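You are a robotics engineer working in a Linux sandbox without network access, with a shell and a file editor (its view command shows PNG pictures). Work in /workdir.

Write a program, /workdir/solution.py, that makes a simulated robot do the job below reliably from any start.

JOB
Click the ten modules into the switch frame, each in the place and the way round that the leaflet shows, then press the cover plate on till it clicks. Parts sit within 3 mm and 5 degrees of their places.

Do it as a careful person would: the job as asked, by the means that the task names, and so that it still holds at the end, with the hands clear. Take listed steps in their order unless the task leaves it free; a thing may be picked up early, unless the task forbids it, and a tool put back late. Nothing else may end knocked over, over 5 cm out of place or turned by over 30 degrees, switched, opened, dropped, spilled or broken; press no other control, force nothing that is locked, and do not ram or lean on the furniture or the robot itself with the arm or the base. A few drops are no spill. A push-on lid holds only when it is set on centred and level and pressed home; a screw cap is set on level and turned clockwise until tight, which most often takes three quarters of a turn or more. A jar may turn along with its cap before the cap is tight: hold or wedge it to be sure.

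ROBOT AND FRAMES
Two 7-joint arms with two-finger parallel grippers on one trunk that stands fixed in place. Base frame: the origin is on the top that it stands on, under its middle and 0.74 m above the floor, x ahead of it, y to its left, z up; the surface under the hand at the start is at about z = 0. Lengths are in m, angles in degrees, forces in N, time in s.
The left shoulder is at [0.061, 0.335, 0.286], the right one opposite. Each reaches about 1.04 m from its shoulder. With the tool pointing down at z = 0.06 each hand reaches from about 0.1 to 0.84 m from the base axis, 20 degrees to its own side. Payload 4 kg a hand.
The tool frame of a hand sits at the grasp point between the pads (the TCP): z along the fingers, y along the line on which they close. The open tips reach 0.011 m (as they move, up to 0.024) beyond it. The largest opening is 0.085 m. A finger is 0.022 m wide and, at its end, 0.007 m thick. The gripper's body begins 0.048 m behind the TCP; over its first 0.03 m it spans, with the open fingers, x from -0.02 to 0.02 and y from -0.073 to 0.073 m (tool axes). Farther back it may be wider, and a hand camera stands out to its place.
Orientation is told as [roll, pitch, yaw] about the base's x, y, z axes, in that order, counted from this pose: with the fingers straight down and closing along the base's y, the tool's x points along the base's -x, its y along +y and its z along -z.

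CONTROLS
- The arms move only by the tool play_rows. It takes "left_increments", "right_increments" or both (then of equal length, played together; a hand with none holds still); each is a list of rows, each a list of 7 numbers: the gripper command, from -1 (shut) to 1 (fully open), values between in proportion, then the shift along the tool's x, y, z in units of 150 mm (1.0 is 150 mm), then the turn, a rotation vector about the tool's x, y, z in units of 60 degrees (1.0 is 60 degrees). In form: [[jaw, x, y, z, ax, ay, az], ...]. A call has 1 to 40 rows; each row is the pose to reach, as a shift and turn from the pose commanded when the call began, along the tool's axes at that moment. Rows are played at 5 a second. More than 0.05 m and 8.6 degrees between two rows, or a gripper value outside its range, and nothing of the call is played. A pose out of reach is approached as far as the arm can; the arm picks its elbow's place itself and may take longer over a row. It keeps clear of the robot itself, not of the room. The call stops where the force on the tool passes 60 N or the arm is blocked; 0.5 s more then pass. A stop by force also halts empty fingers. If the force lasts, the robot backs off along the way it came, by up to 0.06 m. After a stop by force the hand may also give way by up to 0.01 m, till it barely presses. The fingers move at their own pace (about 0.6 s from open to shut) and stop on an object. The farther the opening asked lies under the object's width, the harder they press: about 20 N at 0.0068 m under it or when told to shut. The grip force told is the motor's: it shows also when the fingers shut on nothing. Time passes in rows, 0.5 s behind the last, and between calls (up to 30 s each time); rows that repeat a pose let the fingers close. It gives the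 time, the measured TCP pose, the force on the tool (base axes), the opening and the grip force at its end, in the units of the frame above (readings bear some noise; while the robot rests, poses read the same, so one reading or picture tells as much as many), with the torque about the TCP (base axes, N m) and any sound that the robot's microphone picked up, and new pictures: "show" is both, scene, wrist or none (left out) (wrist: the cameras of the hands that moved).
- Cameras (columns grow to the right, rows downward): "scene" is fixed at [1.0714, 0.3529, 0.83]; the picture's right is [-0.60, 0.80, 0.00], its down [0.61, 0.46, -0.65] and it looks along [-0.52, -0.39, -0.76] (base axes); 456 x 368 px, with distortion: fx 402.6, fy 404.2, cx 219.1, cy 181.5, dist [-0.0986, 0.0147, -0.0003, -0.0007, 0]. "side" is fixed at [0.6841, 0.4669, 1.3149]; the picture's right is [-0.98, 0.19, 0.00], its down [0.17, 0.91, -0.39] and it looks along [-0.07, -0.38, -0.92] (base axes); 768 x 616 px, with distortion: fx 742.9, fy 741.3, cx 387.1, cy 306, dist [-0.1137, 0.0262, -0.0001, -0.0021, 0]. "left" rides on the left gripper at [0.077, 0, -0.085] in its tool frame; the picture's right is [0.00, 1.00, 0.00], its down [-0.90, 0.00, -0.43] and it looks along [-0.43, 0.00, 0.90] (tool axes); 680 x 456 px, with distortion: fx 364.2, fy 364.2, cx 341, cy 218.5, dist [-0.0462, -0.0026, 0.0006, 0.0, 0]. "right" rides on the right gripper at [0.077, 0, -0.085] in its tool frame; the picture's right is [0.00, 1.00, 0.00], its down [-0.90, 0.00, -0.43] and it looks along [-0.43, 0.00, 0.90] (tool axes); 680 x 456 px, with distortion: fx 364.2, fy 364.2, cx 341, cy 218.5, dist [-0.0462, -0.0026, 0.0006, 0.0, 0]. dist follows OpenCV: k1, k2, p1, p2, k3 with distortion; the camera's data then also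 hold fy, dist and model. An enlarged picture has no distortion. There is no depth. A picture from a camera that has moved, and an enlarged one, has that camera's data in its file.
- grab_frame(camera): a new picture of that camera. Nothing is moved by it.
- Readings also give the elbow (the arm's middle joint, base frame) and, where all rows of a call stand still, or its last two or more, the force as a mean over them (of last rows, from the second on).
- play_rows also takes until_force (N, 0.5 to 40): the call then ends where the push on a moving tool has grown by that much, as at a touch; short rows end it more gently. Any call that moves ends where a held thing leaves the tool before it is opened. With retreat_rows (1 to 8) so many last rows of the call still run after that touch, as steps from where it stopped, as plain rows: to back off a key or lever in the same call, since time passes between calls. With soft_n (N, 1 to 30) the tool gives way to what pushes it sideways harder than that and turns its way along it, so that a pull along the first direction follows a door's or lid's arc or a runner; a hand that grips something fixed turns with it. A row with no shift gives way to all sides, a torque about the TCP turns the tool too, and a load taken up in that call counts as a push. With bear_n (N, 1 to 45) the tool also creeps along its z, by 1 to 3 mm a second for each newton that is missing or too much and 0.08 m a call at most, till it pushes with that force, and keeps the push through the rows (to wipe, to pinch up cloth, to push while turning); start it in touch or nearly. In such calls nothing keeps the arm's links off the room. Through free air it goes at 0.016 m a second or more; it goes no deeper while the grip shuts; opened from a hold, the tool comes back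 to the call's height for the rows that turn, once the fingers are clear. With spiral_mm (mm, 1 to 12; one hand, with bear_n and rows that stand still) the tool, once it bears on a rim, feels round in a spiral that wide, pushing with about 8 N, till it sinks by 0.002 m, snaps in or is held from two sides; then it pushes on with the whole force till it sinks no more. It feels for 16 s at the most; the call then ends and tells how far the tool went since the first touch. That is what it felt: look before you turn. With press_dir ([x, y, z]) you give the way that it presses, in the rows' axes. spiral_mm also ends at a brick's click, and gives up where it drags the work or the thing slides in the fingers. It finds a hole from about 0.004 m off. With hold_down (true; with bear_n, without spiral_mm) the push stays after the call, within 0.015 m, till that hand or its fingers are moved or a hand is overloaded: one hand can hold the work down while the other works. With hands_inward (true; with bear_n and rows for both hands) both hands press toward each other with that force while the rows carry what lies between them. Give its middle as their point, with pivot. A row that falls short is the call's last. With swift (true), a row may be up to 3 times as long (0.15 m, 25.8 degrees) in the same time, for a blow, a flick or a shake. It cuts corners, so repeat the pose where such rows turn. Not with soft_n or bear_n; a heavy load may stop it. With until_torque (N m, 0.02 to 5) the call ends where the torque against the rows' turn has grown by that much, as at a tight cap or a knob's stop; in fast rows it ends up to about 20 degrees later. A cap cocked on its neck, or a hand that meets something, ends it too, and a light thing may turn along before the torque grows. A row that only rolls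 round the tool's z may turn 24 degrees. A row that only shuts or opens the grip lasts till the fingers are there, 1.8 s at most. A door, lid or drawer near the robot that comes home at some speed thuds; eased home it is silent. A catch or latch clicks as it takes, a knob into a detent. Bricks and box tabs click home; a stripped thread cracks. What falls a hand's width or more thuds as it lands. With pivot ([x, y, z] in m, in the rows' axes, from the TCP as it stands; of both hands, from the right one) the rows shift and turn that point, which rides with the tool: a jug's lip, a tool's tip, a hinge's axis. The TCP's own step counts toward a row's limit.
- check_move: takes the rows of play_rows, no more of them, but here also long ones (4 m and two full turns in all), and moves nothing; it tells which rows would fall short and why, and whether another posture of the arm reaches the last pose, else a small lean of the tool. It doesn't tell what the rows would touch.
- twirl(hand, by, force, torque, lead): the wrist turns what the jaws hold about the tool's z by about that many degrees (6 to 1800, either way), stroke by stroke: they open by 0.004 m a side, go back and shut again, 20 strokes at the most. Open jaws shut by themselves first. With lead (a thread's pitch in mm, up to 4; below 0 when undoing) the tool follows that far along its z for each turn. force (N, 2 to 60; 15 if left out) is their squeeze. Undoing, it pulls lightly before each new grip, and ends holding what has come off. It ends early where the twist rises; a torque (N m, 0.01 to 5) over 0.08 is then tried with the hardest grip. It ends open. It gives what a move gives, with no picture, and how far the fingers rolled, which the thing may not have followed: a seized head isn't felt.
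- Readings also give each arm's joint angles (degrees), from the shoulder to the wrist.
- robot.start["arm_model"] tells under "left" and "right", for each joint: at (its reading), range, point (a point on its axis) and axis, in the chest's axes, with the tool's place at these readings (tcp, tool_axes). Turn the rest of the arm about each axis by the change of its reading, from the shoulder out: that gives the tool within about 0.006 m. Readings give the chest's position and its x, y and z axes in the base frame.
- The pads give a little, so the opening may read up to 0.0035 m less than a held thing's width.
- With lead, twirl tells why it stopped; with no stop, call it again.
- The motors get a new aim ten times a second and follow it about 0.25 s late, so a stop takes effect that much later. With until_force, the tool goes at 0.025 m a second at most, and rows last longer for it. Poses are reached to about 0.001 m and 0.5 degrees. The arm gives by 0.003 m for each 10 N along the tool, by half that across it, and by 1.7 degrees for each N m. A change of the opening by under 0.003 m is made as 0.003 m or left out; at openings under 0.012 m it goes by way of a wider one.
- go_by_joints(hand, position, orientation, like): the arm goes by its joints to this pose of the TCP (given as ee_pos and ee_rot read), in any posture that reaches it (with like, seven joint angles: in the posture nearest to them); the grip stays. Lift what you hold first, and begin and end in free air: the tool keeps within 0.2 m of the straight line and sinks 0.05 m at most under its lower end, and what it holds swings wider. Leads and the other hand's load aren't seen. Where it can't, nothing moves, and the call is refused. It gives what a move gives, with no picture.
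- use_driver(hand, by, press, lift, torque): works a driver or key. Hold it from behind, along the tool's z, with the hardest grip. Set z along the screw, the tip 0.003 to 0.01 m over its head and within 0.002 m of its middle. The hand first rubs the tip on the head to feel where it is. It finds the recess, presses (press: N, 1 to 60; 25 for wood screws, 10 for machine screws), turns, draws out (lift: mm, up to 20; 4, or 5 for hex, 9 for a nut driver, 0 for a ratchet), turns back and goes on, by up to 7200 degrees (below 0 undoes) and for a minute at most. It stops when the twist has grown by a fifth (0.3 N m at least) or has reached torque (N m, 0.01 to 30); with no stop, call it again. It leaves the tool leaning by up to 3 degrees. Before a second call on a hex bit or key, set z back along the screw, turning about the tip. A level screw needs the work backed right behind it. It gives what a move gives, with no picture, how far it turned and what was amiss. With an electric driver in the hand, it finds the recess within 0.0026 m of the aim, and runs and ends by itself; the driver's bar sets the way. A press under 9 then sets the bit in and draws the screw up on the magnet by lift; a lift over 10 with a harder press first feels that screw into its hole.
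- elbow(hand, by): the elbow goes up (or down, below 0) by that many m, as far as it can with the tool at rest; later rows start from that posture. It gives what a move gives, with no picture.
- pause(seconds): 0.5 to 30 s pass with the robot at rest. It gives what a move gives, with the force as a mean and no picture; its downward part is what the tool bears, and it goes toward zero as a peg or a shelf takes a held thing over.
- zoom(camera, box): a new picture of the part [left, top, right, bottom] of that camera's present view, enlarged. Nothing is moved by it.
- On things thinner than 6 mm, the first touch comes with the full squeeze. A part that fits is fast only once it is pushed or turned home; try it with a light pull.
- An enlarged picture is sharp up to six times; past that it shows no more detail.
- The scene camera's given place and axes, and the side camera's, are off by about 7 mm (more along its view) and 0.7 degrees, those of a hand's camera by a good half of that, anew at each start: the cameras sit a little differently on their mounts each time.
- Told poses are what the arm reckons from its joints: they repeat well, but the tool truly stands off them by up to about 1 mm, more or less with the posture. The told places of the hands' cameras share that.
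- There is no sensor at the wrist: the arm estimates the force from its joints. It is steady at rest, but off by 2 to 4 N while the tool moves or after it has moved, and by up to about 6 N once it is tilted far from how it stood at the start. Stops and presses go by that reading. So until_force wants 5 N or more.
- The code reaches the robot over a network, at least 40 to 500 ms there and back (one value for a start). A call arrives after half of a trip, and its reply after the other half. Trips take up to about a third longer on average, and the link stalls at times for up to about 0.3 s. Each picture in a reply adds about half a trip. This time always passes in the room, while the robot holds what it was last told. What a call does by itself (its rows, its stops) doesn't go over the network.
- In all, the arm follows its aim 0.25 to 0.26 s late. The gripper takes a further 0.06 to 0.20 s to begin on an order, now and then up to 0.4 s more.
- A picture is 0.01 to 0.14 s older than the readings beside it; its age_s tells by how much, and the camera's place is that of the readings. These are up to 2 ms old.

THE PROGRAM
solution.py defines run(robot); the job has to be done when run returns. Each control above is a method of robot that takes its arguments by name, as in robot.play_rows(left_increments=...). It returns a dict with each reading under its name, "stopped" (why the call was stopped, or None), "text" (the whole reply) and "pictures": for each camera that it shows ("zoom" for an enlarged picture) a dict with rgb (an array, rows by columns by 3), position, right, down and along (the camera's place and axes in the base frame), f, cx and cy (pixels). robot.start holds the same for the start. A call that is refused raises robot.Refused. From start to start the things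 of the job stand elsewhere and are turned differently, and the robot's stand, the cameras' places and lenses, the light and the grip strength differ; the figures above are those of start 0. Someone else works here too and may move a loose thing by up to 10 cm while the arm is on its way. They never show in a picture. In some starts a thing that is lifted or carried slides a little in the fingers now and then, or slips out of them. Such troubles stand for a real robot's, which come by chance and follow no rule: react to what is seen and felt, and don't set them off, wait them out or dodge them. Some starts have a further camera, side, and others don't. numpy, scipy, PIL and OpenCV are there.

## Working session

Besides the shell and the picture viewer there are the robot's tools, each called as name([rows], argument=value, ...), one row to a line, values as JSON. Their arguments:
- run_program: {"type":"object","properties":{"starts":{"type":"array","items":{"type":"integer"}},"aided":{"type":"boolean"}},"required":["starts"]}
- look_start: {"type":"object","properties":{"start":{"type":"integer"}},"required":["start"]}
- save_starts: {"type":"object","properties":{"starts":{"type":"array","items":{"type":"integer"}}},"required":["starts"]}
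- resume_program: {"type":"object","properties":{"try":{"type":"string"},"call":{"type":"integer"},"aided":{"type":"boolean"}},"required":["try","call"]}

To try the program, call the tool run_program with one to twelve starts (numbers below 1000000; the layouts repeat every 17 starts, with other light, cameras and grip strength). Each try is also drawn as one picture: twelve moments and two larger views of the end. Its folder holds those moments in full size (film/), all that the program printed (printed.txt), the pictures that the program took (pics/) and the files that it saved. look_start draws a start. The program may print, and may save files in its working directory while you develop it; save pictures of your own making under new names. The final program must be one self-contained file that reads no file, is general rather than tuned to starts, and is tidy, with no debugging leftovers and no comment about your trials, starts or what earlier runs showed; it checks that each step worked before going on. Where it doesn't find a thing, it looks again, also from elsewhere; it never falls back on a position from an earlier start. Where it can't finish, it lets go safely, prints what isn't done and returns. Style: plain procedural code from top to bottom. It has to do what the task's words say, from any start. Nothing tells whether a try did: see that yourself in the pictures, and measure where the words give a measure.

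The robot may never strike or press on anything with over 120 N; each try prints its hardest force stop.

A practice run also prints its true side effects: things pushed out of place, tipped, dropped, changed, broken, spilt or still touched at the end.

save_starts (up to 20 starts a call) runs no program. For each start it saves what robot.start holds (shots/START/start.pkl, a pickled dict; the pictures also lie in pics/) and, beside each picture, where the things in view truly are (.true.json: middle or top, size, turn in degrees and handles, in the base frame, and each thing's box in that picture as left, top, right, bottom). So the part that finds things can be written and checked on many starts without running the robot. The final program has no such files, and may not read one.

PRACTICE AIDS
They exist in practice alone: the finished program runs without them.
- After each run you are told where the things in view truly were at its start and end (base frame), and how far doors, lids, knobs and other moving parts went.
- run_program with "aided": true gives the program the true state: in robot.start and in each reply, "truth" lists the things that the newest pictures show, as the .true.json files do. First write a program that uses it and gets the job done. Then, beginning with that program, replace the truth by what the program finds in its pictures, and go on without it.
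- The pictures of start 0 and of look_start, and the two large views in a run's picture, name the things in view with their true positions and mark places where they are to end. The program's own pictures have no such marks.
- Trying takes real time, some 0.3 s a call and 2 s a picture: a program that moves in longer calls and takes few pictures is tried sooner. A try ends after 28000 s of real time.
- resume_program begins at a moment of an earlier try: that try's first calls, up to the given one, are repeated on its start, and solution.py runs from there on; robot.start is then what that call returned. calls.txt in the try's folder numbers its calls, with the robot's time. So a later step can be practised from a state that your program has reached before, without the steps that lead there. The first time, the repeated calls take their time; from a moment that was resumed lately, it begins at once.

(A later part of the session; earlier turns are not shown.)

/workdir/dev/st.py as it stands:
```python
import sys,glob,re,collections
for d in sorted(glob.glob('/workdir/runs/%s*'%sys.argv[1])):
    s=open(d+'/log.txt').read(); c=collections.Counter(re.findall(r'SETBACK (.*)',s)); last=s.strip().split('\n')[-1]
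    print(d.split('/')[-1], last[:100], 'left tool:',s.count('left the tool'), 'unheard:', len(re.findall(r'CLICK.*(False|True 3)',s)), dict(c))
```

run_program(starts=[67,43,44,51,53,65,45,47,84,49])

```text
start 67: the program ran to its end; ended at 1119 s after 620 calls; force stops 0; side effects: none; picture: runs/021_start67/film.png
truly, at the start (base frame, m): light switch middle [0.332, 0.073, 0.011], turned -31.0 degrees; light switch middle [0.125, 0.116, 0.011], turned 18.0 degrees; fan regulator middle [0.07, -0.097, 0.022], turned 145.0 degrees; light switch middle [0.504, 0.139, 0.011], turned 136.0 degrees; light switch middle [0.162, 0.01, 0.011], turned 88.0 degrees; power switch middle [0.396, 0.103, 0.011], turned -167.0 degrees; indicator module middle [0.379, -0.013, 0.011], turned 58.0 degrees; socket module middle [0.562, 0.2, 0.016], turned -169.0 degrees; blank module middle [0.405, -0.201, 0.01], turned -50.0 degrees; charger module middle [0.209, 0.136, 0.01], turned 139.0 degrees; cover plate middle [0.547, 0.419, 0.022], turned -150.0 degrees; leaflet middle [0.613, -0.019, 0.133], turned -135.0 degrees; batten rest middle [0.547, 0.419, 0.009], turned -153.0 degrees; insulating tape roll middle [0.31, -0.366, 0.009], turned -135.0 degrees
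truly, at the end (base frame, m): light switch middle [0.401, 0.24, 0.044], turned -135.0 degrees; light switch middle [0.354, 0.193, 0.044], turned -135.0 degrees; fan regulator middle [0.378, 0.216, 0.048], turned -135.0 degrees; light switch middle [0.338, 0.177, 0.044], turned -135.0 degrees; light switch middle [0.417, 0.256, 0.044], turned -135.0 degrees; power switch middle [0.366, 0.307, 0.044], turned -135.0 degrees; indicator module middle [0.351, 0.291, 0.043], turned -135.0 degrees; socket module middle [0.327, 0.267, 0.042], turned -135.0 degrees; blank module middle [0.303, 0.243, 0.042], turned -135.0 degrees; charger module middle [0.287, 0.228, 0.042], turned -135.0 degrees; cover plate middle [0.352, 0.242, 0.052], turned -135.0 degrees; insulating tape roll middle [0.31, -0.366, 0.009], turned -135.0 degrees

start 43: the program ran to its end; ended at 1578 s after 761 calls; force stops 0; side effects: none; picture: runs/021_start43/film.png
truly, at the start (base frame, m): light switch middle [0.664, -0.121, 0.011], turned -173.0 degrees; light switch middle [0.151, -0.068, 0.011], turned 130.0 degrees; fan regulator middle [0.405, 0.127, 0.022], turned -171.0 degrees; light switch middle [0.516, -0.193, 0.011], turned -135.0 degrees; light switch middle [0.426, -0.04, 0.011], turned -143.0 degrees; power switch middle [0.396, 0.032, 0.011], turned -75.0 degrees; indicator module middle [0.537, -0.117, 0.011], turned 22.0 degrees; socket module middle [0.795, 0.121, 0.016], turned 76.0 degrees; blank module middle [0.296, -0.23, 0.01], turned 31.0 degrees; charger module middle [0.291, -0.088, 0.01], turned -85.0 degrees; cover plate middle [0.824, -0.069, 0.022], turned -178.0 degrees; leaflet middle [0.627, -0.342, 0.133], turned -179.0 degrees
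truly, at the end (base frame, m): light switch middle [0.586, -0.014, 0.044], turned 180.0 degrees; light switch middle [0.654, -0.014, 0.044], turned -180.0 degrees; fan regulator middle [0.62, -0.014, 0.048], turned -180.0 degrees; light switch middle [0.676, -0.014, 0.044], turned 180.0 degrees; light switch middle [0.564, -0.014, 0.044], turned -180.0 degrees; power switch middle [0.676, 0.058, 0.044], turned 180.0 degrees; indicator module middle [0.654, 0.058, 0.043], turned -180.0 degrees; socket module middle [0.62, 0.058, 0.042], turned -180.0 degrees; blank module middle [0.586, 0.058, 0.042], turned -180.0 degrees; charger module middle [0.564, 0.058, 0.042], turned 180.0 degrees; cover plate middle [0.62, 0.022, 0.052], turned 180.0 degrees; insulating tape roll middle [0.16, -0.378, 0.009], turned -180.0 degrees

start 44: the program ran to its end; ended at 1508 s after 683 calls; force stops 0; side effects: none; picture: runs/021_start44/film.png
truly, at the start (base frame, m): light switch middle [0.342, -0.199, 0.011], turned 107.0 degrees; light switch middle [0.187, -0.136, 0.011], turned -157.0 degrees; fan regulator middle [0.308, 0.023, 0.022], turned 113.0 degrees; light switch middle [0.15, 0.003, 0.011], turned -125.0 degrees; light switch middle [0.472, -0.088, 0.011], turned -59.0 degrees; power switch middle [0.33, -0.079, 0.011], turned 94.0 degrees; indicator module middle [0.407, 0.015, 0.011], turned 138.0 degrees; socket module middle [0.581, -0.136, 0.016], turned -134.0 degrees; blank module middle [0.452, -0.176, 0.01], turned 19.0 degrees; charger module middle [0.274, -0.167, 0.01], turned -75.0 degrees; cover plate middle [0.876, -0.05, 0.022], turned -153.0 degrees; leaflet middle [0.62, -0.346, 0.133], turned -180.0 degrees
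truly, at the end (base frame, m): light switch middle [0.676, -0.014, 0.044], turned 180.0 degrees; light switch middle [0.654, -0.014, 0.044], turned -180.0 degrees; fan regulator middle [0.62, -0.014, 0.048], turned -180.0 degrees; light switch middle [0.564, -0.014, 0.044], turned -180.0 degrees; light switch middle [0.586, -0.014, 0.044], turned -180.0 degrees; power switch middle [0.676, 0.058, 0.044], turned 180.0 degrees; indicator module middle [0.654, 0.058, 0.043], turned -180.0 degrees; socket module middle [0.62, 0.058, 0.042], turned -180.0 degrees; blank module middle [0.586, 0.058, 0.042], turned -180.0 degrees; charger module middle [0.564, 0.058, 0.042], turned -180.0 degrees; cover plate middle [0.62, 0.022, 0.052], turned 180.0 degrees; insulating tape roll middle [0.16, -0.378, 0.009], turned -180.0 degrees

start 51: the program ran to its end; ended at 1293 s after 657 calls; force stops 0; side effects: none; picture: runs/021_start51/film.png
truly, at the start (base frame, m): light switch middle [0.473, 0.016, 0.011], turned -56.0 degrees; light switch middle [0.421, 0.175, 0.011], turned 51.0 degrees; fan regulator middle [0.649, -0.101, 0.022], turned -8.0 degrees; light switch middle [0.278, 0.123, 0.011], turned -32.0 degrees; light switch middle [0.671, -0.198, 0.011], turned -153.0 degrees; power switch middle [0.264, -0.028, 0.011], turned 156.0 degrees; indicator module middle [0.572, -0.186, 0.011], turned 115.0 degrees; socket module middle [0.799, 0.147, 0.016], turned 34.0 degrees; blank module middle [0.458, -0.158, 0.01], turned 66.0 degrees; charger module middle [0.386, -0.086, 0.01], turned -154.0 degrees; cover plate middle [0.858, -0.045, 0.022], turned -171.0 degrees; leaflet middle [0.62, -0.347, 0.133], turned -180.0 degrees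; insulating tape roll middle [0.16, -0.378, 0.009], turned -180.0 degrees; batten rest middle [0.858, -0.045, 0.009], turned -174.0 degrees
truly, at the end (base frame, m): light switch middle [0.676, -0.014, 0.044], turned 180.0 degrees; light switch middle [0.564, -0.014, 0.044], turned 180.0 degrees; fan regulator middle [0.62, -0.014, 0.048], turned -180.0 degrees; light switch middle [0.586, -0.014, 0.044], turned -180.0 degrees; light switch middle [0.654, -0.014, 0.044], turned -180.0 degrees; power switch middle [0.676, 0.058, 0.044], turned -180.0 degrees; indicator module middle [0.654, 0.058, 0.043], turned 180.0 degrees; socket module middle [0.62, 0.058, 0.042], turned 180.0 degrees; blank module middle [0.586, 0.058, 0.042], turned -180.0 degrees; charger module middle [0.564, 0.058, 0.042], turned 180.0 degrees; cover plate middle [0.62, 0.022, 0.052], turned 180.0 degrees; insulating tape roll middle [0.16, -0.378, 0.009], turned -180.0 degrees

start 53: the program ran to its end; ended at 1101 s after 593 calls; force stops 0; side effects: none; picture: runs/021_start53/film.png
truly, at the start (base frame, m): light switch middle [0.384, 0.143, 0.011], turned 63.0 degrees; light switch middle [0.399, -0.101, 0.011], turned 10.0 degrees; fan regulator middle [0.455, 0.173, 0.022], turned 106.0 degrees; light switch middle [0.146, -0.131, 0.011], turned -139.0 degrees; light switch middle [0.682, -0.11, 0.011], turned -79.0 degrees; power switch middle [0.245, 0.003, 0.011], turned -173.0 degrees; indicator module middle [0.264, 0.101, 0.011], turned 0.0 degrees; socket module middle [0.868, 0.074, 0.016], turned -7.0 degrees; blank module middle [0.535, -0.135, 0.01], turned 25.0 degrees; charger module middle [0.462, -0.025, 0.01], turned -79.0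 degrees; cover plate middle [0.865, -0.095, 0.022], turned -175.0 degrees; leaflet middle [0.572, -0.309, 0.133], turned -179.0 degrees; insulating tape roll middle [0.16, -0.378, 0.009], turned -180.0 degrees
truly, at the end (base frame, m): light switch middle [0.586, -0.014, 0.044], turned 180.0 degrees; light switch middle [0.654, -0.014, 0.044], turned 180.0 degrees; fan regulator middle [0.62, -0.014, 0.048], turned -180.0 degrees; light switch middle [0.564, -0.014, 0.044], turned -180.0 degrees; light switch middle [0.676, -0.014, 0.044], turned -180.0 degrees; power switch middle [0.676, 0.058, 0.044], turned 180.0 degrees; indicator module middle [0.654, 0.058, 0.043], turned -180.0 degrees; socket module middle [0.62, 0.058, 0.042], turned 180.0 degrees; blank module middle [0.586, 0.058, 0.042], turned -180.0 degrees; charger module middle [0.564, 0.058, 0.042], turned 180.0 degrees; cover plate middle [0.62, 0.022, 0.052], turned -180.0 degrees; insulating tape roll middle [0.16, -0.378, 0.009], turned -180.0 degrees; leaflet middle [0.572, -0.309, 0.133], turned -179.0 degrees

start 65: the program ran to its end; ended at 1295 s after 605 calls; force stops 0; side effects: none; picture: runs/021_start65/film.png
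truly, at the start (base frame, m): light switch middle [0.357, -0.14, 0.011], turned -8.0 degrees; light switch middle [0.245, -0.045, 0.011], turned -92.0 degrees; fan regulator middle [0.338, -0.226, 0.022], turned 72.0 degrees; light switch middle [0.631, -0.191, 0.011], turned 118.0 degrees; light switch middle [0.376, 0.019, 0.011], turned -136.0 degrees; power switch middle [0.665, -0.086, 0.011], turned 176.0 degrees; indicator module middle [0.477, -0.03, 0.011], turned -14.0 degrees; socket module middle [0.932, 0.082, 0.016], turned 155.0 degrees; blank module middle [0.532, -0.121, 0.01], turned 45.0 degrees; charger module middle [0.442, 0.249, 0.01], turned -26.0 degrees; cover plate middle [0.908, -0.128, 0.022], turned 176.0 degrees; leaflet middle [0.62, -0.346, 0.133], turned -180.0 degrees
truly, at the end (base frame, m): light switch middle [0.586, -0.014, 0.044], turned -180.0 degrees; light switch middle [0.564, -0.014, 0.044], turned -180.0 degrees; fan regulator middle [0.62, -0.014, 0.048], turned -180.0 degrees; light switch middle [0.676, -0.014, 0.044], turned -180.0 degrees; light switch middle [0.654, -0.014, 0.044], turned -180.0 degrees; power switch middle [0.676, 0.058, 0.044], turned -180.0 degrees; indicator module middle [0.654, 0.058, 0.043], turned -180.0 degrees; socket module middle [0.62, 0.058, 0.042], turned -180.0 degrees; blank module middle [0.586, 0.058, 0.042], turned -180.0 degrees; charger module middle [0.564, 0.058, 0.042], turned -180.0 degrees; cover plate middle [0.62, 0.022, 0.052], turned 180.0 degrees; insulating tape roll middle [0.16, -0.378, 0.009], turned -180.0 degrees

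start 45: the program ran to its end; ended at 1346 s after 711 calls; force stops 0; side effects: none; picture: runs/021_start45/film.png
truly, at the start (base frame, m): light switch middle [0.341, -0.141, 0.011], turned 146.0 degrees; light switch middle [0.342, 0.168, 0.011], turned 57.0 degrees; fan regulator middle [0.176, 0.12, 0.022], turned -139.0 degrees; light switch middle [0.333, -0.216, 0.011], turned -156.0 degrees; light switch middle [0.572, 0.211, 0.011], turned 85.0 degrees; power switch middle [0.309, -0.077, 0.011], turned 82.0 degrees; indicator module middle [0.421, -0.068, 0.011], turned -63.0 degrees; socket module middle [0.767, 0.144, 0.016], turned 19.0 degrees; blank module middle [0.429, -0.216, 0.01], turned 156.0 degrees; charger module middle [0.609, -0.106, 0.01], turned -12.0 degrees; cover plate middle [0.869, -0.094, 0.022], turned -159.0 degrees; leaflet middle [0.72, -0.34, 0.133], turned -180.0 degrees
truly, at the end (base frame, m): light switch middle [0.586, -0.014, 0.044], turned -180.0 degrees; light switch middle [0.654, -0.014, 0.044], turned -180.0 degrees; fan regulator middle [0.62, -0.014, 0.048], turned -180.0 degrees; light switch middle [0.564, -0.014, 0.044], turned -180.0 degrees; light switch middle [0.676, -0.014, 0.044], turned -180.0 degrees; power switch middle [0.676, 0.058, 0.044], turned -180.0 degrees; indicator module middle [0.654, 0.058, 0.043], turned -180.0 degrees; socket module middle [0.62, 0.058, 0.042], turned -180.0 degrees; blank module middle [0.586, 0.058, 0.042], turned -180.0 degrees; charger module middle [0.564, 0.058, 0.042], turned -180.0 degrees; cover plate middle [0.62, 0.022, 0.052], turned -180.0 degrees; insulating tape roll middle [0.16, -0.378, 0.009], turned -180.0 degrees

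start 47: the program ran to its end; ended at 1315 s after 712 calls; force stops 0; side effects: none; picture: runs/021_start47/film.png
truly, at the start (base frame, m): light switch middle [0.538, -0.191, 0.011], turned 35.0 degrees; light switch middle [0.132, -0.08, 0.011], turned 174.0 degrees; fan regulator middle [0.261, 0.066, 0.022], turned -164.0 degrees; light switch middle [0.103, -0.154, 0.011], turned -171.0 degrees; light switch middle [0.384, -0.184, 0.011], turned 42.0 degrees; power switch middle [0.408, -0.106, 0.011], turned -105.0 degrees; indicator module middle [0.276, -0.047, 0.011], turned 85.0 degrees; socket module middle [0.568, 0.182, 0.016], turned -51.0 degrees; blank module middle [0.203, -0.161, 0.01], turned -129.0 degrees; charger module middle [0.269, 0.181, 0.01], turned 167.0 degrees; cover plate middle [0.642, -0.063, 0.022], turned -178.0 degrees; leaflet middle [0.419, -0.353, 0.133], turned 179.0 degrees; batten rest middle [0.642, -0.063, 0.009], turned 179.0 degrees
truly, at the end (base frame, m): light switch middle [0.454, -0.014, 0.044], turned -180.0 degrees; light switch middle [0.476, -0.014, 0.044], turned -180.0 degrees; fan regulator middle [0.42, -0.014, 0.048], turned -180.0 degrees; light switch middle [0.386, -0.014, 0.044], turned -180.0 degrees; light switch middle [0.364, -0.014, 0.044], turned -180.0 degrees; power switch middle [0.476, 0.058, 0.044], turned -180.0 degrees; indicator module middle [0.454, 0.058, 0.043], turned -180.0 degrees; socket module middle [0.42, 0.058, 0.042], turned -180.0 degrees; blank module middle [0.386, 0.058, 0.042], turned -180.0 degrees; charger module middle [0.364, 0.058, 0.042], turned -180.0 degrees; cover plate middle [0.42, 0.022, 0.052], turned -180.0 degrees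; leaflet middle [0.419, -0.353, 0.133], turned 179.0 degrees

start 84: the program ran to its end; ended at 1372 s after 656 calls; force stops 0; side effects: none; picture: runs/021_start84/film.png
truly, at the start (base frame, m): light switch middle [0.332, 0.073, 0.011], turned -31.0 degrees; light switch middle [0.125, 0.116, 0.011], turned 18.0 degrees; fan regulator middle [0.07, -0.097, 0.022], turned 145.0 degrees; light switch middle [0.504, 0.139, 0.011], turned 136.0 degrees; light switch middle [0.162, 0.01, 0.011], turned 88.0 degrees; power switch middle [0.396, 0.103, 0.011], turned -167.0 degrees; indicator module middle [0.379, -0.013, 0.011], turned 58.0 degrees; socket module middle [0.562, 0.2, 0.016], turned -169.0 degrees; blank module middle [0.405, -0.201, 0.01], turned -50.0 degrees; charger module middle [0.209, 0.136, 0.01], turned 139.0 degrees; cover plate middle [0.547, 0.419, 0.022], turned -150.0 degrees; leaflet middle [0.613, -0.019, 0.133], turned -135.0 degrees; batten rest middle [0.547, 0.419, 0.009], turned -153.0 degrees; insulating tape roll middle [0.31, -0.366, 0.009], turned -135.0 degrees
truly, at the end (base frame, m): light switch middle [0.417, 0.256, 0.044], turned -135.0 degrees; light switch middle [0.401, 0.24, 0.044], turned -135.0 degrees; fan regulator middle [0.378, 0.216, 0.048], turned -135.0 degrees; light switch middle [0.338, 0.177, 0.044], turned -135.0 degrees; light switch middle [0.354, 0.193, 0.044], turned -135.0 degrees; power switch middle [0.366, 0.307, 0.044], turned -135.0 degrees; indicator module middle [0.351, 0.291, 0.043], turned -135.0 degrees; socket module middle [0.327, 0.267, 0.042], turned -135.0 degrees; blank module middle [0.303, 0.243, 0.042], turned -135.0 degrees; charger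 module middle [0.287, 0.228, 0.042], turned -135.0 degrees; cover plate middle [0.352, 0.242, 0.052], turned -135.0 degrees; insulating tape roll middle [0.31, -0.366, 0.009], turned -135.0 degrees

start 49: the program ran to its end; ended at 1080 s after 575 calls; force stops 0; side effects: none; picture: runs/021_start49/film.png
truly, at the start (base frame, m): light switch middle [0.476, 0.136, 0.011], turned -152.0 degrees; light switch middle [0.336, -0.011, 0.011], turned -11.0 degrees; fan regulator middle [0.706, -0.102, 0.022], turned -137.0 degrees; light switch middle [0.266, -0.075, 0.011], turned 90.0 degrees; light switch middle [0.314, 0.165, 0.011], turned 146.0 degrees; power switch middle [0.606, -0.088, 0.011], turned -67.0 degrees; indicator module middle [0.274, -0.257, 0.011], turned 77.0 degrees; socket module middle [0.837, 0.087, 0.016], turned -30.0 degrees; blank module middle [0.422, 0.005, 0.01], turned 32.0 degrees; charger module middle [0.447, -0.159, 0.01], turned -38.0 degrees; cover plate middle [0.915, -0.119, 0.022], turned -173.0 degrees; leaflet middle [0.62, -0.346, 0.133], turned -180.0 degrees; insulating tape roll middle [0.16, -0.378, 0.009], turned -180.0 degrees
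truly, at the end (base frame, m): light switch middle [0.676, -0.014, 0.044], turned -180.0 degrees; light switch middle [0.586, -0.014, 0.044], turned 180.0 degrees; fan regulator middle [0.62, -0.014, 0.048], turned -180.0 degrees; light switch middle [0.564, -0.014, 0.044], turned -180.0 degrees; light switch middle [0.654, -0.014, 0.044], turned -180.0 degrees; power switch middle [0.676, 0.058, 0.044], turned -180.0 degrees; indicator module middle [0.654, 0.058, 0.043], turned -180.0 degrees; socket module middle [0.62, 0.058, 0.042], turned -180.0 degrees; blank module middle [0.586, 0.058, 0.042], turned -180.0 degrees; charger module middle [0.564, 0.058, 0.042], turned -180.0 degrees; cover plate middle [0.62, 0.022, 0.052], turned -180.0 degrees; insulating tape roll middle [0.16, -0.378, 0.009], turned -180.0 degrees
```

```bash
cd /workdir && python3 dev/st.py 021 | head -150
```

```text
021_start43 [760 1578s] END 0 wall 1501 cpu 155 left tool: 0 unheard: 0 {'the module has slid in the fingers': 3, 'a part is not where it was': 3}
021_start44 [681 1508s] END 0 wall 1441 cpu 147 left tool: 2 unheard: 0 {'the arm was stopped on its way': 1, 'a part is not where it was': 2, 'the module has slid in the fingers': 1, "a module's face could not be read": 1, 'the part has slipped out of the fingers': 1}
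021_start45 [711 1346s] END 0 wall 1391 cpu 144 left tool: 2 unheard: 0 {'the arm was stopped on its way': 2, 'a part is not where it was': 1}
021_start47 [711 1315s] END 0 wall 1401 cpu 164 left tool: 3 unheard: 0 {'the arm was stopped on its way': 3}
021_start49 [575 1080s] END 0 wall 1110 cpu 90 left tool: 0 unheard: 0 {'a part is not where it was': 1}
021_start51 [657 1293s] END 0 wall 1286 cpu 131 left tool: 1 unheard: 0 {'a part is not where it was': 1, 'the arm was stopped on its way': 1}
021_start53 [592 1101s] END 0 wall 1127 cpu 115 left tool: 0 unheard: 0 {'the part is not between the fingers': 1}
021_start65 [605 1295s] END 0 wall 1237 cpu 114 left tool: 0 unheard: 0 {'a part is not where it was': 1}
021_start67 [619 1119s] END 0 wall 1112 cpu 106 left tool: 0 unheard: 0 {}
021_start84 [656 1372s] END 0 wall 1298 cpu 110 left tool: 0 unheard: 0 {'the module does not enter its slot': 1}
```

```bash
cd /workdir && wc -l src/* && cat dev/build.py && cat src/00_head* src/10_geom* src/20_parts*
```

```text
   33 src/00_head.py
   99 src/10_geom.py
  111 src/20_parts.py
  281 src/30_arm.py
  125 src/40_move.py
  239 src/50_see.py
  119 src/60_find.py
  241 src/62_survey.py
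  351 src/70_handle.py
  132 src/75_fit.py
  133 src/78_search.py
   52 src/80_cover.py
  107 src/90_run.py
 2023 total
import glob,sys
def source(): return ''.join(open(f).read() for f in sorted(glob.glob('/workdir/src/*.py')))
if __name__=='__main__':
    s=source()
    for f in sys.argv[1:]: s+='\n\n'+open(f).read()
    open('/workdir/solution.py','w').write(s); print(s.count('\n'),'lines')
"""Clicks ten modules into a switch frame as its leaflet shows, then presses the cover plate on.

Lengths are in m unless marked mm, angles in degrees. A pose is a 4 x 4 matrix in the base frame.
"""
from itertools import product
from types import SimpleNamespace

import cv2
import numpy as np
from numpy.lib.stride_tricks import sliding_window_view
from scipy.optimize import least_squares
from scipy.spatial import ConvexHull
from scipy.spatial.transform import Rotation

MM = 0.001
X, Y, Z = np.eye(3)
HANDS = ("left", "right")
DOWN = np.diag([-1.0, 1.0, -1.0])  # the tool's axes at zero roll, pitch and yaw
HALF_TURN = np.diag([-1.0, -1.0, 1.0, 1.0])
FULL_OPENING = 0.0852

# The leaflet, with the frame's label toward the reader: the top row, then the bottom row, left to right.
LEAFLET_ROWS = (("light switch", "light switch", "fan regulator", "light switch", "light switch"),
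                ("power switch", "indicator", "socket", "blank", "charger"))

# All that is known of the robot and the room; run() fills it.
world = SimpleNamespace()


class Setback(Exception):
    """A step did not work out."""


# ---------------------------------------------------------------- poses

def turn(axis, degrees):
    """Rotation matrix about an axis."""
    axis = np.asarray(axis, float)
    return Rotation.from_rotvec(axis / np.linalg.norm(axis) * np.radians(degrees)).as_matrix()


def axes_along(direction):
    """Axes whose z has this direction."""
    return Rotation.align_vectors([direction], [Z])[0].as_matrix()


def pose(position=(0, 0, 0), axes=np.eye(3)):
    result = np.eye(4)
    result[:3, :3], result[:3, 3] = axes, position
    return result


def flat_pose(x, y, z, yaw):
    return pose((x, y, z), turn(Z, yaw))


def apply(T, points):
    return np.asarray(points) @ T[:3, :3].T + T[:3, 3]


def shifted(T, shift):
    return pose(T[:3, 3] + shift, T[:3, :3])


def nudged(T, step):
    """T shifted by step[:3] and turned about its own origin by the rotation vector step[3:]."""
    return pose(T[:3, 3] + step[:3], Rotation.from_rotvec(step[3:]).as_matrix() @ T[:3, :3])


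def apart(A, B):
    """Distance and angle between two poses."""
    angle = Rotation.from_matrix(A[:3, :3].T @ B[:3, :3]).magnitude()
    return np.linalg.norm(A[:3, 3] - B[:3, 3]), np.degrees(angle)


def heading(direction):
    return np.degrees(np.arctan2(direction[1], direction[0]))


def first(entries):
    return entries[0]


def grid(*ranges):
    return np.stack(np.meshgrid(*ranges, indexing="ij"), -1).reshape(-1, len(ranges))


# ---------------------------------------------------------------- shapes

def ring(z, half_x, half_y, x=0, y=0):
    """Corners in m of a level rectangle given in mm."""
    return np.array([[x + a * half_x, y + b * half_y, z] for a, b in ((1, 1), (-1, 1), (-1, -1), (1, -1))]) * MM


def outline(corners):
    return list(zip(corners, np.roll(corners, -1, 0)))


def loft_edges(rings):
    edges = [edge for corners in rings for edge in outline(corners)]
    return edges + [edge for low, high in zip(rings, rings[1:]) for edge in zip(low, high)]


def make_shape(edges, solids, spacing):
    """A shape is a set of points along its edges, and the convex solids that can hide them."""
    points, tangents = [], []
    for a, b in edges:
        length = np.linalg.norm(b - a)
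        count = int(length / spacing)
        for k in range(count if count > 1 else 0):
            points.append(a + (b - a) * (k + 1) / (count + 1))
            tangents.append((b - a) / length)
    solids = [np.vstack(solid) for solid in solids]
    corners = np.vstack(solids)
    return SimpleNamespace(points=np.array(points), tangents=np.array(tangents), solids=solids, corners=corners,
                           planes=[np.unique(ConvexHull(solid).equations.round(6), axis=0) for solid in solids],
                           middle=(corners.min(0) + corners.max(0)) / 2, radius=np.linalg.norm(np.ptp(corners, axis=0)) / 2)


def hidden(points, eye, shape, T):
    """Which points the shape, standing at T, hides from the eye."""
    back = np.linalg.inv(T)
    eye = apply(back, eye)
    rays = apply(back, points) - eye
    result = np.zeros(len(points), bool)
    for planes in shape.planes:
        rate = rays @ planes[:, :3].T
        cross = -(planes[:, :3] @ eye + planes[:, 3] + 0.1 * MM) / np.where(np.abs(rate) < 1e-9, 1e-9, rate)
        enter = np.where(rate <= -1e-9, cross, 0).max(1)
        leave = np.where(rate > -1e-9, cross, 1).min(1)
        result |= enter < np.minimum(leave, 1)
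    return result


# ---------------------------------------------------------------- the parts

# A module's origin is the middle of its back, z points to its face and y to the top of its face.
FLANGE_LOW = 22 * MM  # the foot of the flange, which comes to lie on the frame
WIDER = 11.25  # mm on either side, for a double module


def module_shape(wider):
    body = [ring(0, 7.7 + wider, 17.4), ring(4, 9.3 + wider, 19), ring(22, 9.3 + wider, 19)]
    flange = [ring(22, 11 + wider, 22.3), ring(30, 11 + wider, 22.3), ring(31, 10 + wider, 21.3)]
    return make_shape(loft_edges(body[1:]) + outline(body[0]) + loft_edges(flange[:2]), [body, flange], 3 * MM)


MODULE = module_shape(0), module_shape(WIDER)  # a single one and a double one

# What each face shows: x, y, z in mm, and the colour there in a light that makes the bench look like WOOD.
WOOD, WHITE, GREY, DARK, BLACK = (120, 95, 65), (190, 187, 160), (125, 127, 113), (62, 61, 54), (45, 45, 38)
RED, ORANGE, GREEN, BLUE = (175, 60, 45), (200, 120, 25), (80, 170, 70), (60, 100, 165)
FACES = {
    "light switch": [(0, 12.7, 32.5, RED), (0, 6, 33, WHITE), (0, -6, 34, WHITE), (0, -12.7, 34.5, WHITE)],
    "power switch": [(0, 12.7, 32.5, WHITE), (0, 6, 33, RED), (0, -6, 34, RED), (0, -12.7, 34.5, RED)],
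    "indicator": [(0, 12, 34, ORANGE), (0, 6, 34, ORANGE), (0, -6, 31, WHITE), (0, -12, 31, WHITE)],
    "charger": [(3, 9, 31, BLUE), (-3, 9, 31, BLUE), (0, 0, 31, DARK), (0, -7, 31, DARK), (0, -12, 31, GREEN)],
    "blank": [(0, y, 31, GREY) for y in (14, 12, 6, -6, -12, -14)],
    "socket": [(0, 11.5, 31, BLACK), (9.5, -9.5, 31, BLACK), (-9.5, -9.5, 31, BLACK), (0, 0, 31, WHITE)],
    "fan regulator": [(0, 9, 43, BLACK), (0, 4, 43, BLACK), (0, -7, 43, GREY), (7, 0, 43, GREY), (-17, 17, 31, WHITE)],
}
DOUBLE_KINDS = ("socket", "fan regulator")

# What stands out of a face: half x, half y and the height of its top in mm.
KNOBS = {"light switch": (8.5, 18, 35), "power switch": (8.5, 18, 35), "indicator": (6, 15, 34), "fan regulator": (13, 13, 43)}

# The frame's origin is the middle of its top, y points away from its label.
FRAME_HEIGHT, BOARD_HEIGHT = 48.4 * MM, 12 * MM
ROW_Y, SLOT_X = (36, -36), (-56.25, -33.75, 0, 33.75, 56.25)  # mm
SLOTS = list(product(range(2), range(5)))  # row and column


def frame_shape(filled=()):
    """The frame, with the flanges of modules in these slots."""
    rings = [ring(0, 83, 68), ring(-5, 83, 68)]
    solids = [rings[:]]
    for row, column in SLOTS:
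        x, y = SLOT_X[column], ROW_Y[row]
        wider = 0 if x else WIDER
        if (row, column) in filled:
            rings.append(ring(8.5, 10.7 + wider, 22, x, y))
            solids.append([ring(0, 10.7 + wider, 22, x, y), rings[-1]])
        else:
            rings.append(ring(0, 9.7 + wider, 19.4, x, y))
    return make_shape([edge for corners in rings for edge in outline(corners)], solids, 5 * MM)


FRAME = frame_shape()
FRAME_BARS = [(83, 16.6, 0, 0), (83, 6.3, 0, 61.7), (83, 6.3, 0, -61.7), (8.5, 68, 74.5, 0), (8.5, 68, -74.5, 0)]

# The cover's origin is the middle of its top. It lies on battens at first.
COVER_THICKNESS, COVER_BAR, BATTEN_HEIGHT = 8 * MM, 26.2 * MM, 18 * MM
COVER_RINGS = [ring(0, 89, 74), ring(-8, 89, 74)] + [ring(0, 68, 22.9, 0, y) for y in ROW_Y]
COVER_BARS = [(89, 13.1, 0, 0), (89, 7.55, 0, 66.45), (89, 7.55, 0, -66.45), (10.5, 74, 78.5, 0), (10.5, 74, -78.5, 0)]
COVER = make_shape([edge for corners in COVER_RINGS for edge in outline(corners)],
                   [[ring(0, *bar), ring(-8, *bar)] for bar in COVER_BARS], 5 * MM)

# The leaflet's origin is the middle of its front foot, y points to its back.
LEAFLET_WIDTH, LEAFLET_DEPTH, LEAFLET_HEIGHT, LEAFLET_LEAN = 0.42, 0.193, 0.265, 25


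# The ways in which a part can lie on the bench.
WAYS = {"upright": np.eye(3), "side": turn(Y, -84.6), "end": turn(X, 79.6), "face": turn(Y, 180)}


def rest_pose(shape, way):
    """The pose in which the shape lies this way on the bench, with its middle over the origin."""
    corners = shape.corners @ WAYS[way].T
    low, high = corners.min(0), corners.max(0)
    return pose(-np.append((low + high)[:2] / 2, low[2]), WAYS[way])


def way_of(T):
    return ("side", "end", "upright" if T[2, 2] > 0 else "face")[np.abs(T[2, :3]).argmax()]


def make_part(shape, T):
    """The record of a module or the cover."""
    return SimpleNamespace(shape=shape, pose=T, way=way_of(T), double=shape is MODULE[1], slot=None, clicked=False,
                           kind="cover" if shape is COVER else None, full_presses=0)


def middle_of(part):
    return apply(part.pose, part.shape.middle)


def lies_flat(part):
    """Whether the part rests on the bench itself."""
    rest = rest_pose(part.shape, part.way)
    return abs(part.pose[2, 3] - rest[2, 3]) < 4 * MM and np.abs(np.abs(part.pose[2, :3]) - np.abs(rest[2, :3])).max() < 0.06


def troubles_at(point):
    """How many steps have failed with a part at this place."""
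    return sum(np.linalg.norm(each[:2] - point[:2]) < 0.03 for each in world.troubles)


def failures(part):
    return troubles_at(middle_of(part))


def parts():
    return world.modules + [world.cover] * (world.cover is not None)
```

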